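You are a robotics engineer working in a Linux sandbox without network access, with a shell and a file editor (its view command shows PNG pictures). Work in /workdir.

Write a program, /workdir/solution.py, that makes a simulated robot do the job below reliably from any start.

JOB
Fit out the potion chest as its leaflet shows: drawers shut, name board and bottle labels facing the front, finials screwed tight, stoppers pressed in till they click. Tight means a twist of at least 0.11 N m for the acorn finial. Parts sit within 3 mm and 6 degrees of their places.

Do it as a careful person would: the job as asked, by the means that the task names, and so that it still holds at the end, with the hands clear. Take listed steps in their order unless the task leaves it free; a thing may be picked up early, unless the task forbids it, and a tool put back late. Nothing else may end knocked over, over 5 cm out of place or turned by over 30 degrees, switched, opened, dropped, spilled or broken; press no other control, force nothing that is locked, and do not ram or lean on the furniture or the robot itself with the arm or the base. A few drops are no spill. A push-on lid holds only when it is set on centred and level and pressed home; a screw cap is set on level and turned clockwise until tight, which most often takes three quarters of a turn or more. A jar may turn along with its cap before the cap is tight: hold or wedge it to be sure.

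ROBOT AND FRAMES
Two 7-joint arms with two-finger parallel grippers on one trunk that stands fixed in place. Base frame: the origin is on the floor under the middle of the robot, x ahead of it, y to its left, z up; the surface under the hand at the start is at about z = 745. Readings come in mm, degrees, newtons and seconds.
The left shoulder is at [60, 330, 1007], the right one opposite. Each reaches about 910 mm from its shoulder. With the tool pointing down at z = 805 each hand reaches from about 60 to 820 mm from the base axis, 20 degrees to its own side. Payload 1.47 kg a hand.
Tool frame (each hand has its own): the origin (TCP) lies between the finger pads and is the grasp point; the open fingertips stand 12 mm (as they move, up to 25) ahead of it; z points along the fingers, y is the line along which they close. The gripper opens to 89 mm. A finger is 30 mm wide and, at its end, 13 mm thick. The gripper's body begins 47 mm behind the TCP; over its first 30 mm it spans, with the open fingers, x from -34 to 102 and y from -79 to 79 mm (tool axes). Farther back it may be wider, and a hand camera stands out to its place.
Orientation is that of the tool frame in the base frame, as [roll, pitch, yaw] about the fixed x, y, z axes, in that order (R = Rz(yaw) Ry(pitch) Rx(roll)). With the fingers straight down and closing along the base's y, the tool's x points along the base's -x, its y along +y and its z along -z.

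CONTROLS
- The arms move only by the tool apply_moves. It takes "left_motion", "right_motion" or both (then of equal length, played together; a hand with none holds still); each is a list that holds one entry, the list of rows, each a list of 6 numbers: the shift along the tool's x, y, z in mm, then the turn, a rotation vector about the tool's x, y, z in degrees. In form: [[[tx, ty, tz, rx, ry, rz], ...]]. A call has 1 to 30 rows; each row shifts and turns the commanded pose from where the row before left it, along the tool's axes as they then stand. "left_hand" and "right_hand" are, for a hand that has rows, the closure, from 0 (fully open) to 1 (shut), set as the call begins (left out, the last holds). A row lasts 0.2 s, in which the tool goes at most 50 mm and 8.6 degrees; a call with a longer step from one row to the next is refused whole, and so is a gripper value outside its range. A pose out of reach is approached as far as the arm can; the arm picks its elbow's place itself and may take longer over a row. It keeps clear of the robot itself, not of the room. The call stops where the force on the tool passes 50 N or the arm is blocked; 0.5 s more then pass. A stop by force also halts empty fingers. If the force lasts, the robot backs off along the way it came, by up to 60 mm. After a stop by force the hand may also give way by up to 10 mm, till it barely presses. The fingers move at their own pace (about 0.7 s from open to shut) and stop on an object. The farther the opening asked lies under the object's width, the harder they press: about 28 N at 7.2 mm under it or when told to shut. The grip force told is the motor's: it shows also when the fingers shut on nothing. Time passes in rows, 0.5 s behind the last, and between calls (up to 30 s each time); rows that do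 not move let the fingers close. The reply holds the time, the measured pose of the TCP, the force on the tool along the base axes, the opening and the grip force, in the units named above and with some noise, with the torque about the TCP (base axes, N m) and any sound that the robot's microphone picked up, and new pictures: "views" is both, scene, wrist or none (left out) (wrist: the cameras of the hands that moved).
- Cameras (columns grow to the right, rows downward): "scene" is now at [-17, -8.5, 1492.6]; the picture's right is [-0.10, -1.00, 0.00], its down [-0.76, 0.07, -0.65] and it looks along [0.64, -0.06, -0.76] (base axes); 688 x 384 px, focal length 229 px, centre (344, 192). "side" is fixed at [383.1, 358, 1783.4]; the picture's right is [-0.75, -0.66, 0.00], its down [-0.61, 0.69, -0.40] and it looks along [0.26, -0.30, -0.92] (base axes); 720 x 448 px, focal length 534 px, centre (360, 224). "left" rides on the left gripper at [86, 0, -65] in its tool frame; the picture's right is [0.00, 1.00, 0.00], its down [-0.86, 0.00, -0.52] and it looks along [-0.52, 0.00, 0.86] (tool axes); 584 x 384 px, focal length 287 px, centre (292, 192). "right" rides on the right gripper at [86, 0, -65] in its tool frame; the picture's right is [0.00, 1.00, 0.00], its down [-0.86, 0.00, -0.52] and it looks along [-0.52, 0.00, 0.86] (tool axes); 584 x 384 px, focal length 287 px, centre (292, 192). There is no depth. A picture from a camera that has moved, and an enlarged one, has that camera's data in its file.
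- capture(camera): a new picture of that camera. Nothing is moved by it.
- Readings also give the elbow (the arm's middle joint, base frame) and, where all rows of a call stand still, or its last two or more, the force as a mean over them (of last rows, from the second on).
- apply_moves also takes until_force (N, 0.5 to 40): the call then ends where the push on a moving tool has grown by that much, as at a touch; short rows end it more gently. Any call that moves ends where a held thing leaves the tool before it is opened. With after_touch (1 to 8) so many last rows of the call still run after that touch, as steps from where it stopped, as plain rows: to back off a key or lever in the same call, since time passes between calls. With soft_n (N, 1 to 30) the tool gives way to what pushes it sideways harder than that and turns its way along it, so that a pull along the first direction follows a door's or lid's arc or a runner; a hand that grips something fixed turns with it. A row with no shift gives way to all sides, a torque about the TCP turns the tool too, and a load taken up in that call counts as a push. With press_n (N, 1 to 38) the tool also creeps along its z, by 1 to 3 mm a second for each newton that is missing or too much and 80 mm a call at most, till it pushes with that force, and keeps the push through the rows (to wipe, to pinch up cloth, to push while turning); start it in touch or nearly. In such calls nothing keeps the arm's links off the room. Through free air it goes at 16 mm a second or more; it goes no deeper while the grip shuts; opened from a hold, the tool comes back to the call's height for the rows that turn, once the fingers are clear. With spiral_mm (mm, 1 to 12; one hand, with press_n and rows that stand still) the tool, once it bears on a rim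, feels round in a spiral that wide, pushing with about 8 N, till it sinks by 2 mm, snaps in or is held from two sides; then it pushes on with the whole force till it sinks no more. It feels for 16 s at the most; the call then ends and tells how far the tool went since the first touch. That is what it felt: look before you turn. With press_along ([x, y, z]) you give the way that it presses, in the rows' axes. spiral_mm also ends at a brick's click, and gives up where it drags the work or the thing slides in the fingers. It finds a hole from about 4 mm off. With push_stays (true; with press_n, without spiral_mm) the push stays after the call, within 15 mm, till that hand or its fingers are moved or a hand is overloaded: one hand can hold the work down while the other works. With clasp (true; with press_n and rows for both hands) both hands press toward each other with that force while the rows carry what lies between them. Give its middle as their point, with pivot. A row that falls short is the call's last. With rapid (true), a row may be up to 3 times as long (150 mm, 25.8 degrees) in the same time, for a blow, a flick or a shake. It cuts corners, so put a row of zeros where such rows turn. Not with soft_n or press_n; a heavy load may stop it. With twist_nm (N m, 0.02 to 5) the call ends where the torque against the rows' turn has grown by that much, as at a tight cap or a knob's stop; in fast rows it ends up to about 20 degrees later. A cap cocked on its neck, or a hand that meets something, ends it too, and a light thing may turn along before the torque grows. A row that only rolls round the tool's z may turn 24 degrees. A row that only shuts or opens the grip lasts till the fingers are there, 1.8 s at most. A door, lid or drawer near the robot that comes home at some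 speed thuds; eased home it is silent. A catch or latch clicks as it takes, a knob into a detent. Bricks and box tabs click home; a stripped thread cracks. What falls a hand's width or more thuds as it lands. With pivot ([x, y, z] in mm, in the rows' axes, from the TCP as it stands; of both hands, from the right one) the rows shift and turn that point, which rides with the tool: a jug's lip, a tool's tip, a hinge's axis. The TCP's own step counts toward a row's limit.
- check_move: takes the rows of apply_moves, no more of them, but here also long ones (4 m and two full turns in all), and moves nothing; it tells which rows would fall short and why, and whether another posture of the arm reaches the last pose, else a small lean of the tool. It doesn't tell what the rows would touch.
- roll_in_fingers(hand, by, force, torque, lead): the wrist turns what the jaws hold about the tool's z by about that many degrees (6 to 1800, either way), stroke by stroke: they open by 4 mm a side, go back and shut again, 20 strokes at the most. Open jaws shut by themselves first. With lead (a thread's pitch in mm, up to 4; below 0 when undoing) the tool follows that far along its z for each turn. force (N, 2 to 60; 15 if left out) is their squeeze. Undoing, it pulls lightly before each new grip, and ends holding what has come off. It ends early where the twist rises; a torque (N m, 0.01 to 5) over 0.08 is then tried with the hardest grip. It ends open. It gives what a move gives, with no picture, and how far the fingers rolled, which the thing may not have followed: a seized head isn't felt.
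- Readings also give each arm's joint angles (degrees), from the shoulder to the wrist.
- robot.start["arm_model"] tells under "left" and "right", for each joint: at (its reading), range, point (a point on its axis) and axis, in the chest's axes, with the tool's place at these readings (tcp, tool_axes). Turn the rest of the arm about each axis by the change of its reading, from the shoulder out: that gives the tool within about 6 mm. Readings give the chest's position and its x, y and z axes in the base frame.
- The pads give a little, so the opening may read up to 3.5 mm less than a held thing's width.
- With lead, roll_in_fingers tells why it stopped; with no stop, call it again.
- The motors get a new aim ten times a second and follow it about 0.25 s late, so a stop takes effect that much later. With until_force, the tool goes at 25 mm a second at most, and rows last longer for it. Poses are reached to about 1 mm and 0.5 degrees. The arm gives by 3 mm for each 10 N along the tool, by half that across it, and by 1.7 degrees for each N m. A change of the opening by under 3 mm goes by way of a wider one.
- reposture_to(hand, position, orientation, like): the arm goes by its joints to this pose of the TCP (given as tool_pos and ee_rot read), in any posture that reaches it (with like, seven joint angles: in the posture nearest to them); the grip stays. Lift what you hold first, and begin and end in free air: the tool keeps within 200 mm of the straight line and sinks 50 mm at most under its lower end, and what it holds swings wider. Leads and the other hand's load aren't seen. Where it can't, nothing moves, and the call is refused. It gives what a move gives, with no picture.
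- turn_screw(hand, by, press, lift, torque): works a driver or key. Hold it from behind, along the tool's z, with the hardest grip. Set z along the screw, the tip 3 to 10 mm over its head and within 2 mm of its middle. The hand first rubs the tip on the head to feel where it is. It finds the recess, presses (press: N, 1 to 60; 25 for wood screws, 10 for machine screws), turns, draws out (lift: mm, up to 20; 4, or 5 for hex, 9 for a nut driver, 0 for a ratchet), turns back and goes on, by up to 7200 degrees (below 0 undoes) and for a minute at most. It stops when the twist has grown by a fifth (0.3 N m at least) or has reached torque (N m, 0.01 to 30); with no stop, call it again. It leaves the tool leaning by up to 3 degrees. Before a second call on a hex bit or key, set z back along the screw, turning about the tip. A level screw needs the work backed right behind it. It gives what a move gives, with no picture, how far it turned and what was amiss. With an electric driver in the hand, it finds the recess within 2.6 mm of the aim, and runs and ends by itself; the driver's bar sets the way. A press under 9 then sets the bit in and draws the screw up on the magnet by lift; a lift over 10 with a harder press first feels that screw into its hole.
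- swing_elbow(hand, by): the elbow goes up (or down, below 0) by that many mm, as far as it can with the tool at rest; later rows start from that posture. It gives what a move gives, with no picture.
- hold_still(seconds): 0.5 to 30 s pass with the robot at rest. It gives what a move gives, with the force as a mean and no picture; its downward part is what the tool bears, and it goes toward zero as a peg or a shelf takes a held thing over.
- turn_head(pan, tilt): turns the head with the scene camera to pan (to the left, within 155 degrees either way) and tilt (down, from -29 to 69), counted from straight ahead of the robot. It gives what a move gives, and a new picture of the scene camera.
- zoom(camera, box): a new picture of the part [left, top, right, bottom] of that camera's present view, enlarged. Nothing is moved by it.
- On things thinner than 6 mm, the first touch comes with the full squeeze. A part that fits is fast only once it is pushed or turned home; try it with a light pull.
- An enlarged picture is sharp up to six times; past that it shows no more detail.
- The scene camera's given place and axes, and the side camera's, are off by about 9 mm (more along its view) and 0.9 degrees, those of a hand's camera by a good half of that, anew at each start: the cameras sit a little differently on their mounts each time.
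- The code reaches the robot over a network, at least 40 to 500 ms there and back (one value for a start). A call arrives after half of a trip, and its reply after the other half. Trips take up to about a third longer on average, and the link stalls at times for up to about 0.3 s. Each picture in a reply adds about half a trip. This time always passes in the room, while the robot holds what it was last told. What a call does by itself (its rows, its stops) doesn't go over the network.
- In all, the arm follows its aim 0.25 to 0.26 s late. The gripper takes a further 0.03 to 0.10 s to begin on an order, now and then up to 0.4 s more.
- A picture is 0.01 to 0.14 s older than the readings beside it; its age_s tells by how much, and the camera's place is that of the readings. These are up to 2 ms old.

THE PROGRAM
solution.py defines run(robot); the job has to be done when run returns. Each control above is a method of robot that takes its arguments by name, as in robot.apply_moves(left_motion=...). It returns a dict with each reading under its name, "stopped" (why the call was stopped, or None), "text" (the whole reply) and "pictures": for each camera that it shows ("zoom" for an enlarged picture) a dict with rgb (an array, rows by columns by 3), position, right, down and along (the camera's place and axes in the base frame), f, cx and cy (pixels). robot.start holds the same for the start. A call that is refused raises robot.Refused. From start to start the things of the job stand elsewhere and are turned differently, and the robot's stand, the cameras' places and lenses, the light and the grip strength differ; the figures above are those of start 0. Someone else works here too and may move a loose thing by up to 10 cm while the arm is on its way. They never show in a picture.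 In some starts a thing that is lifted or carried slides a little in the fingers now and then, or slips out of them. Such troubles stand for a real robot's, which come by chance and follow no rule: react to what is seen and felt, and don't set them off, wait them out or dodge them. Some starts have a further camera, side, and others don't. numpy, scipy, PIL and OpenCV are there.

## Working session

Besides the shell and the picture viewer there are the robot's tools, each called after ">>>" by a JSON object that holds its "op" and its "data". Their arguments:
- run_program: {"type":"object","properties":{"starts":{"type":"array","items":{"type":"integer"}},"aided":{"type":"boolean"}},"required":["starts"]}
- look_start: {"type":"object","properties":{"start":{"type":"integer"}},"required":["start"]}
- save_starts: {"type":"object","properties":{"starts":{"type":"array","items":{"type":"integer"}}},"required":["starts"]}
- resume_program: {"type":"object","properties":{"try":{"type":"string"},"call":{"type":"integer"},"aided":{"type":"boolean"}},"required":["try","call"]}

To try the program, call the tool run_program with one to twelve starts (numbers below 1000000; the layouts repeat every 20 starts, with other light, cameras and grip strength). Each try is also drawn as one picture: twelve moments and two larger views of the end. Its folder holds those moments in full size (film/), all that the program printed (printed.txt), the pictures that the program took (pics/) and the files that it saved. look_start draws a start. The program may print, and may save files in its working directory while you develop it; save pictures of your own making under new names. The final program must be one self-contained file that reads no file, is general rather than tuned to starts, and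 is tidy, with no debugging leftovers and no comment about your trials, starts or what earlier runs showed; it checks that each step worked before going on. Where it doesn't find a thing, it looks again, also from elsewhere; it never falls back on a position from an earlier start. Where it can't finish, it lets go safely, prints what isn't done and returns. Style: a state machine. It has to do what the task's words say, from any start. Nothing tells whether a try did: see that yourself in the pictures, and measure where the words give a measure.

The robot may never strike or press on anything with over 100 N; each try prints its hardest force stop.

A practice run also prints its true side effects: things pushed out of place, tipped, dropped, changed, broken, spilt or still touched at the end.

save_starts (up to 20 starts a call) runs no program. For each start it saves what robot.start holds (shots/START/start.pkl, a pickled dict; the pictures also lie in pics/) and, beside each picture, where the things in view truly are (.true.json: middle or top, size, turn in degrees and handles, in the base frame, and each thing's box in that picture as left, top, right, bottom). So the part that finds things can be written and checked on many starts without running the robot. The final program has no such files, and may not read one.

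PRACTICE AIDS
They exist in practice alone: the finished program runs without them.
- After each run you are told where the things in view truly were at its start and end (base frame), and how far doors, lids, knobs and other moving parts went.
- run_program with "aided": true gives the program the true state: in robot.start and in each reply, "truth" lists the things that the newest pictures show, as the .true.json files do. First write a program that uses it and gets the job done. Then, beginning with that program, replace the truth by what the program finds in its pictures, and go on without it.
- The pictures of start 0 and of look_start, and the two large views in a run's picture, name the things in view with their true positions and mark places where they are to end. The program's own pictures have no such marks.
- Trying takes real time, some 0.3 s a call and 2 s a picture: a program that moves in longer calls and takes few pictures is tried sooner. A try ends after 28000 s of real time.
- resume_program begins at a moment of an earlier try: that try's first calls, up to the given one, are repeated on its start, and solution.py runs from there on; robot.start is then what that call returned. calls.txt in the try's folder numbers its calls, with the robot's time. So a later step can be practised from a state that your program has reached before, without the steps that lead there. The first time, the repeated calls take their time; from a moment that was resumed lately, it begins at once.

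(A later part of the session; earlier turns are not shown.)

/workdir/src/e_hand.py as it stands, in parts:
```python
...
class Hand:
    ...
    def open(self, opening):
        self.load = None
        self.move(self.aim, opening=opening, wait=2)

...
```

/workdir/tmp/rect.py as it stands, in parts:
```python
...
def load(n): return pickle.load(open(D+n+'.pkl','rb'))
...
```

```bash
cd /workdir; cat tmp/arm.py; cut -c1-200 runs/007_start2/printed.txt | head -40
```

```text
import numpy as np, pickle, time
from scipy.spatial.transform import Rotation
from PIL import Image
np.set_printoptions(precision=2,suppress=True,linewidth=200)
def turn(v): return Rotation.from_rotvec(v,degrees=True).as_matrix()
def rotvec(R): return Rotation.from_matrix(R).as_rotvec(degrees=True)
def Rz(a): return turn([0,0,a])
def wrap(a): return (a+180)%360-180
def down(yaw): return Rz(yaw)@np.diag([1.,-1,-1])     # tool x (camera side) points to yaw
def tip(w): return 12+np.sqrt(55**2-(w/2-9)**2)-42.04
MODEL={'left': {'at': [62.42, -32.15, -24.11, 119.78, -12.54, 90.05, -138.33], 'range': [[-175.0, 175.0], [-116.0, 118.0], [-175.0, 175.0], [-3.0, 181.0], [-175.0, 175.0], [-95.0, 178.0], [-175.0, 175.0]], 'point': [[60.0, 330.0, 0.0], [60.0, 330.0, 0.0], [-12.2, 468.2, 248.1], [25.6, 442.2, 273.6], [292.7, 227.2, 349.6], [292.7, 227.2, 349.6], [349.5, 176.6, 252.6]], 'axis': [[0.0, 0.0, -1.0], [0.8864, 0.463, 0.0], [0.2464, -0.4717, -0.8467], [0.6489, 0.7292, -0.2174], [-0.7472, 0.6646, -0.001], [0.6646, 0.7472, -0.0003], [0.0, 0.0004, 1.0]], 'slides': [False, False, False, False, False, False, False], 'tcp': [349.5, 176.6, 102.8], 'tool_axes': [[-1.0, -0.0003, 0.0], [-0.0003, 1.0, -0.0004], [0.0, -0.0004, -1.0]]}, 'right': {'at': [58.59, -21.21, -19.81, 113.42, -7.06, 86.66, -139.57], 'range':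 [[-175.0, 175.0], [-116.0, 118.0], [-175.0, 175.0], [-3.0, 181.0], [-175.0, 175.0], [-95.0, 178.0], [-175.0, 175.0]], 'point': [[60.0, -330.0, 0.0], [60.0, -330.0, 0.0], [4.8, -420.5, 273.1], [43.9, -390.5, 291.0], [313.7, -173.0, 347.9], [313.7, -173.0, 347.9], [371.6, -123.7, 250.9]], 'axis': [[0.0, 0.0, 1.0], [-0.8535, 0.5211, 0.0], [-0.1886, -0.3088, 0.9322], [-0.6384, 0.7599, 0.1226], [0.7597, 0.6476, -0.0582], [-0.6487, 0.761, -0.0001], [0.0001, -0.0001, -1.0]], 'slides': [False, False, False, False, False, False, False], 'tcp': [371.6, -123.7, 101.1], 'tool_axes': [[-1.0, -0.0004, -0.0001], [-0.0004, 1.0, -0.0001], [0.0001, -0.0001, -1.0]]}}
class Arm:
    def __init__(s,robot,side):
        s.robot=robot;s.side=side;s.read(robot.start);s.aim=(s.pos,s.rot)
        s.model=robot.start.get('arm_model',MODEL)[side] if 'MODEL' in globals() else robot.start['arm_model'][side]
        s.base=np.array(robot.start['chest position']);s.shoulder=s.base+s.model['point'][0];s.sg=1 if side=='right' else -1
    def read(s,r):
        s.r=r;k=s.side
        s.pos=np.array(r[k+'_tool_pos']);s.rot=Rotation.from_euler('xyz',r[k+'_ee_rot'],degrees=True).as_matrix()
        s.q=np.array(r[k+'_joint angles']);s.w=r[k+'_grip_width'];s.F=np.array(r[k+'_wrist_force']);s.T=np.array(r[k+'_wrist_torque'])
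        return r
    def fk(s,q):
        R=np.eye(3);t=np.zeros(3);A=[];P=[];m=s.model
        for a,p,d in zip(np.array(m['axis']),np.array(m['point']),q-np.array(m['at'])):
            A.append(R@a);P.append(R@p+t);Q=turn(a*d);t=t+R@(p-Q@p);R=R@Q
        p=R@m['tcp']+t;A=np.array(A)
        return p+s.base,R@np.array(m['tool_axes']).T,np.vstack([np.cross(A,p-np.array(P)).T*np.pi/180,A.T])
    def ik(s,p,R,j3=0):
        d=p-s.shoulder;q=np.array([s.sg*np.degrees(np.arctan2(d[1],d[0])),10,j3,100,0,70,0.]);f=[0,1,3,4,5,6]
        q[6]=s.sg*rotvec(s.fk(q)[1].T@R)[2]
        for i in range(60):
            a,B,J=s.fk(q);e=np.r_[p-a,rotvec(R@B.T)]
            if np.abs(e).max()<.05: q[6]=wrap(q[6]);return q
            dq=np.linalg.solve(J[:,f].T@J[:,f]+.002*np.eye(6),J[:,f].T@e);q[f]+=dq*min(1,20/np.abs(dq).max())
    def log(s,tag):
        extra={k:v for k,v in s.r.items() if not any(k.startswith(x) for x in('left','right','chest','head','text','pictures','truth','stopped','time'))}
        print(f"{s.r['time']:6.1f} {tag}: {s.pos} F{s.F} T{s.T} w{s.w}",s.r['stopped'] or '',[l for l in s.r['text'].split('\n') if not l.startswith(('left_','right_','chest ','head ','time:','left joints','right joints'))] or '')
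    def goto(s,p,R):
        p=np.array(p,float);q=s.ik(p,R)
        s.read(s.robot.reposture_to(hand=s.side,position=p.tolist(),orientation=Rotation.from_matrix(R).as_euler('xyz',degrees=True).tolist(),like=q.tolist()))
        s.aim=(p,R);s.log('goto');print('      like',q,'got',s.q)
    def move(s,p=None,R=None,w=None,step=30,ang=8,tail=0,tag='move',**kw):
        p0,R0=s.aim;p=p0 if p is None else np.array(p,float);R=R0 if R is None else R;rv=rotvec(R0.T@R)
        n=max(1,int(np.ceil(max(np.linalg.norm(p-p0)/step,np.linalg.norm(rv)/ang))))
        rows=[np.r_[(R0@turn(rv*i/n)).T@(p-p0)/n,rv/n].tolist() for i in range(n)]+[[0]*6]*tail
        if w is not None: kw[s.side+'_hand']=float(np.clip(1-w/88.9,0,1))
        s.aim=(p,R)
        for i in range(0,len(rows),30):
            s.read(s.robot.apply_moves(**{s.side+'_motion':[rows[i:i+30]]},**kw))
            if s.r['stopped']: break
        if s.r['stopped'] or np.linalg.norm(s.pos-p)>5 or 'press_n' in kw or 'soft_n' in kw: s.aim=(s.pos,s.rot)
        if tag: s.log(tag)
        return s.r
    def by(s,d,**kw): return s.move(s.aim[0]+d,**kw)
    def fine(s,p,R=None,tol=.4,wt=(1,1,.5)):
        R=s.aim[1] if R is None else R
        s.move(p,R,tag=None)
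        for i in range(15):
            e=p-s.pos
            if np.abs(e*wt).max()<tol: break
            s.move(s.aim[0]+.6*e,R,tag=None)
        s.log(f'fine{i}')
    def snap(s,name,cam=None,box=None):
        cam=cam or s.side
        r=s.robot.capture(camera=cam) if box is None else s.robot.zoom(camera=cam,box=box)
        pic=dict(r['pictures'][cam if box is None else 'zoom'],pos=s.pos,rot=s.rot,w=s.w,truth=r.get('truth'))
        pickle.dump(pic,open(name+'.pkl','wb'));Image.fromarray(pic['rgb']).save(name+'.png');return r
def truth(robot,*names):
    T={}
    for c in('side','scene'):
        for t in robot.capture(camera=c)['truth']:
            if t not in T.setdefault(t['name'],[]) and all(t['centre']!=u['centre'] for u in T[t['name']]): T[t['name']].append(t)
    for n in names: print('   truth',n,[(t['centre'],t.get('yaw'),t.get('tilt')) for k in T if n in k for t in T[k]])
    return T
   6.1 goto: [ 300.2  520.  1100.3] F[-0.2 -0.3 -0.3] T[-0.01  0.    0.02] w88.9  
      like [-38.39 -32.86   0.   124.94  -0.    87.92 131.61] got [-39.1 -32.9   0.4 124.9   0.4  87.8 131.2]
   truth potion chest [([517.0, -213.0, 854.0], 116.0, 0)]
post [ 523.81 -315.93  754.3 ]
   8.7 goto: [ 524. -316. 1020.] F[-0.6 -0.5  0. ] T[-0.01 -0.07 -0.03] w89.1  
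      like [   1.75   -2.7     0.    111.24    0.     71.46 -114.25] got [  14.6   -2.7  -12.5  111.2   -0.8   71.5 -113.8]
  10.3 move: [ 524.2 -316.3 1019.9] F[-0.3 -0.4 -0.1] T[ 0.   -0.02  0.01] w40.0  
  11.7 move: [ 524.3 -316.4  916. ] F[ 0.3 -0.1  0.1] T[0.   0.01 0.06] w40.0  
  13.8 move: [ 524.3 -316.2  915.8] F[ 1.4  0.6 -0.4] T[ 0.28 -0.04 -0.14] w17.9  
  15.2 move: [ 524.3 -316.2  915.8] F[ 0.5  0.5 -2.2] T[-0.13 -0.17 -0.27] w17.9  
  16.6 move: [ 524.1 -315.8  916.1] F[ 0.4  1.9 -5.8] T[-0.04 -0.03 -0.2 ] w17.9  
  17.9 move: [ 524.4 -315.7  917.6] F[-0.3  0.9 -4.8] T[-0.16 -0.09 -0.06] w17.9  
  19.3 move: [ 524.2 -315.9  919.3] F[-1.   0.7 -5.8] T[-0.19 -0.08  0.03] w17.9  
   truth potion chest [([516.0, -213.0, 856.0], 116.0, 1)]
  21.0 move: [ 524.5 -317.5  917. ] F[ 1.  -2.2 -1. ] T[0.09 0.14 0.03] w17.9  
  23.0 move: [ 566.5 -302.8  915.8] F[-2.2  1.1  0.3] T[ 0.11  0.09 -0.19] w17.9  
[  12.6   10.3  -10.1  113.1    2.4   57.  -139.3]
   truth potion chest [([516.0, -212.0, 854.0], 140.0, 0)]
  25.3 move: [ 592.4 -275.2  915.7] F[-0.5 -0.3 -1.2] T[-0.05 -0.01 -0.06] w17.9  
[  11.5   15.3   -6.2  106.3    2.    58.7 -161.1]
   truth potion chest [([508.0, -214.0, 854.0], 165.0, 0)]
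  27.5 move: [ 601.7 -232.4  915.9] F[-3.4  0.3  4. ] T[ 0.07  0.32 -0.22] w17.9  
[  -9.1   19.2   21.9  102.4   -8.2   60.1 -175. ]
   truth potion chest [([500.0, -213.0, 854.0], -169.0, 0)]
  29.8 move: [ 593.  -189.4  915.9] F[-1.8 -1.2  0.6] T[-0.1   0.02 -0.17] w17.9  
[ -40.9   38.8   70.4  100.2  -38.9   69.7 -175.6]
   truth potion chest [([492.0, -215.0, 854.0], -145.0, 0)]
  32.1 move: [ 568.8 -153.4  916. ] F[-0.1 -2.5 -0.5] T[ 0.06  0.08 -0.25] w17.9  
[ -36.4   91.2  113.8   99.4  -87.4  113.6 -174.7]
   truth potion chest [([485.0, -215.0, 854.0], -122.0, 0)]
  33.1 move: [ 568.5 -152.9  916. ] F[ 0.1 -3.2 -0.3] T[ 0.04  0.05 -0.15] w17.9  
[ -36.3   91.1  113.7   99.4  -87.3  113.5 -174.9]
   truth potion chest [([485.0, -215.0, 854.0], -122.0, 0)]
  35.0 move: [ 568.5 -152.   916.2] F[-0.5  0.3  0.1] T[0.01 0.   0.  ] w39.5  
  36.2 move: [ 568.6 -153.7  972.2] F[0.2 0.5 0.2] T[-0.01  0.03  0.02] w39.5  
   truth potion chest [([485.0, -215.0, 854.0], -122.0, 0)]
```

```bash
cd /workdir/runs; df -h /workdir | tail -1; cut -c1-130 009_start8/printed.txt | tail -n +71 | head -34; grep -o "heard.*" 009_start8/printed.txt; cut -c1-130 008_start8/printed.txt | grep -v like | head -24; python - <<'E'
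import pickle
s,l=pickle.load(open('/workdir/runs/011_start2/log.pkl','rb'))
print({k:v for k,v in l[0][2].items() if k!='pictures'}); print({k:v for k,v in l[1][2].items() if k!='pictures'})
E
```

```text
/dev/vda        252G  2.0G   80G   3% /
 459.9 move: [282.3 -50.5 933.7] F[-0.2  0.4  0.2] T[0.   0.02 0.02] w21.1  
 462.7 move: [ 507.2 -154.7  936.2] F[0.7 0.4 0.6] T[-0.03 -0.03 -0.01] w21.1  
 463.6 fine0: [ 507.1 -154.7  926.5] F[-0.6  0.4 -0.2] T[ 0.03 -0.01  0.01] w21.1  
 465.2 move: [ 507.1 -155.7  925.4] F[ 1.2  0.9 -0.4] T[-0.01  0.02 -0.03] w21.1  
 466.6 move: [ 507.4 -155.6  922.7] F[-0.2 -0.5  0.4] T[ 0.   -0.02 -0.03] w21.1  
 467.9 move: [ 507.6 -155.4  920.7] F[ 0.6 -0.3  0.7] T[ 0.04 -0.04  0.02] w21.1  
 469.3 move: [ 508.  -155.5  918.8] F[-0.6  0.1 -0.1] T[0.   0.01 0.02] w21.1  
 470.6 move: [ 507.  -155.5  917. ] F[ 1.2 -0.2 -0.1] T[-0.01  0.   -0.04] w21.1  
 472.2 move: [ 507.7 -155.7  915.1] F[ 0.9 -0.7  0.5] T[-0.07 -0.05 -0.01] w21.1  ['heard: snap']
 473.5 move: [ 508.4 -155.1  914.6] F[ 0.1 -0.7  3.7] T[-0.07  0.07  0.01] w20.8  
 474.9 move: [ 508.6 -154.9  914.5] F[-0.6 -1.1  6.5] T[-0.07  0.03  0.  ] w20.8  
 476.2 move: [ 508.9 -154.5  914.7] F[-0.9 -1.8  9.5] T[-0.11  0.04  0.03] w20.8  
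 478.2 move: [ 508.7 -154.6  914.8] F[-0.3 -0.6 -0.2] T[ 0.   -0.02  0.02] w39.9  
 479.2 move: [ 507.8 -155.   948. ] F[-1.4  0.3  0.5] T[-0.03 -0.02 -0.01] w39.9  
   truth potion chest [([522.0, -81.0, 854.0], -90.0, 0)]
   truth red [([508.0, -155.0, 853.0], -91.0, 0)]
   truth cork [([282.0, 10.0, 770.0], 90.0, 0), ([508.0, -155.0, 892.0], 90.0, 0), ([282.0, -110.0, 770.0], 90.0, 0), ([282.0, -17
heard: snap']
   6.1 goto: [ 299.7  519.7 1100.1] F[ 0.5 -0.2 -0.1] T[ 0.02  0.   -0.03] w88.8  
   8.3 goto: [ 299.8 -450.4 1099.7] F[ 0.8  0.  -0.6] T[-0.02 -0.03  0.  ] w88.8  
  10.9 goto: [296.3 120.5 879.9] F[-0.4  0.4 -0.8] T[ 0.    0.01 -0.03] w88.8  
  11.9 move: [296.4 120.1 880.1] F[ 0.7  0.3 -0.3] T[0.01 0.01 0.03] w68.2  
  13.2 move: [296.7 120.4 790.3] F[-0.6 -0.1 -0.1] T[0.01 0.   0.01] w68.2  
  15.0 move: [296.6 119.9 789.8] F[0.3 0.3 0.6] T[ 0.03 -0.01  0.01] w55.9  
  16.6 move: [296.5 120.2 850.3] F[ 0.9 -0.8  0.1] T[ 0.   -0.03 -0.01] w55.9  
  18.9 move: [397.8 -80.  848.7] F[ 0.1 -0.8  1. ] T[ 0.02 -0.03  0.02] w55.9  
  22.9 fine4: [398.5 -80.1 808.3] F[ 0.2 -0.4 -0.4] T[ 0.01 -0.01  0.02] w55.9  
  24.5 move: [404.  -80.4 807.3] F[ 0.7  0.3 -2.4] T[0.03 0.13 0.02] w55.9  
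  25.9 move: [410.3 -79.8 806.9] F[-0.1  0.7  0.1] T[ 0.    0.03 -0.01] w55.9  
  27.6 move: [430.  -80.3 807.2] F[-0.6 -0.4 -1.8] T[0.07 0.08 0.02] w55.9  
  29.8 move: [456.2 -80.  806.9] F[ 0.2 -0.6 -2.6] T[ 0.07  0.04 -0.02] w55.9  
  31.4 move: [456.2 -80.  806.9] F[-0.2  0.3 -0.1] T[ 0.02  0.02 -0.03] w63.9  
  32.4 move: [454.9 -80.2 866.6] F[-0.3 -0.2 -0.5] T[-0.02 -0.01 -0.01] w63.9  
  33.9 move: [455.4 -79.9 867.1] F[ 0.3 -0.5 -0.3] T[ 0.02  0.01 -0.02] w0.0  
   truth potion chest [([520.0, -80.0, 854.0], -90.0, 0)]
   truth cream [([479.0, -80.0, 789.0], -90.0, 0)]
  35.2 move: [403.9 -80.  858.2] F[-1.1 -0.8  0.2] T[ 0.01 -0.02 -0.01] w0.0  
  36.2 move: [404.5 -79.5 798.3] F[-0.7  0.7  0.9] T[ 0.01  0.   -0.02] w0.0  
  38.6 move: [439.2 -80.1 798.3] F[-0.3  0.4  0.1] T[ 0.    0.03 -0.05] w0.0  
  39.7 move: [441.  -79.8 798. ] F[ 0.3 -0.3  0.6] T[-0.03 -0.03  0.01] w0.0  
  40.9 move: [443.1 -79.9 798.3] F[ 0.  -0.5 -1.1] T[0.   0.   0.01] w0.0  
  42.1 move: [444.9 -79.6 798.1] F[-0.8 -0.1 -0.3] T[ 0.01 -0.01  0.02] w0.0  
{'stopped': None, 'text': 'time: 1.6\nleft_tool_pos: [319.6, 179.9, 1140.3]\nleft_ee_rot: [-180.0, 0.3, -179.9]\nleft_wrist_force: [-0.3, -0.2, -0.3]\nleft_wrist_torque: [-0.02, -0.01, 0.02]\nleft_grip_width: 88.9\nleft_finger_force: 0.0\nleft_joint angles: [31.6, -32.3, -1.0, 117.8, -0.7, 94.3, -149.1]\nleft_elbow: [-32.5, 391.8, 1280.3]\nright_tool_pos: [412.3, -209.5, 1056.0]\nright_ee_rot: [180.0, 0.0, -180.0]\nright_wrist_force: [-0.2, 0.1, 0.1]\nright_wrist_torque: [-0.02, 0.01, 0.03]\nright_grip_width: 89.1\nright_finger_force: 0.0\nright_joint angles: [79.4, -33.6, -46.2, 121.8, -23.7, 83.4, -138.7]\nright_elbow: [70.3, -463.3, 1268.3]\nchest position: [-0.1, -0.0, 1007.1]\nchest axes: [[1.0, 0.0001, 0.0], [-0.0001, 1.0, 0.0],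 [0.0, 0.0, 1.0]]\nhead pan, tilt: [-2.3, 54.8]', 'time': 1.6, 'left_tool_pos': [319.6, 179.9, 1140.3], 'left_ee_rot': [-180.0, 0.3, -179.9], 'left_wrist_force': [-0.3, -0.2, -0.3], 'left_wrist_torque': [-0.02, -0.01, 0.02], 'left_grip_width': 88.9, 'left_finger_force': 0.0, 'left_joint angles': [31.6, -32.3, -1.0, 117.8, -0.7, 94.3, -149.1], 'left_elbow': [-32.5, 391.8, 1280.3], 'right_tool_pos': [412.3, -209.5, 1056.0], 'right_ee_rot': [180.0, 0.0, -180.0], 'right_wrist_force': [-0.2, 0.1, 0.1], 'right_wrist_torque': [-0.02, 0.01, 0.03], 'right_grip_width': 89.1, 'right_finger_force': 0.0, 'right_joint angles': [79.4, -33.6, -46.2, 121.8, -23.7, 83.4, -138.7], 'right_elbow': [70.3, -463.3, 1268.3], 'chest position': [-0.1, -0.0, 1007.1], 'chest axes': [[1.0, 0.0001, 0.0], [-0.0001, 1.0, 0.0], [0.0, 0.0, 1.0]], 'head pan, tilt': [-2.3, 54.8]}
{'stopped': None, 'text': 'taken', 'taken': ''}
```

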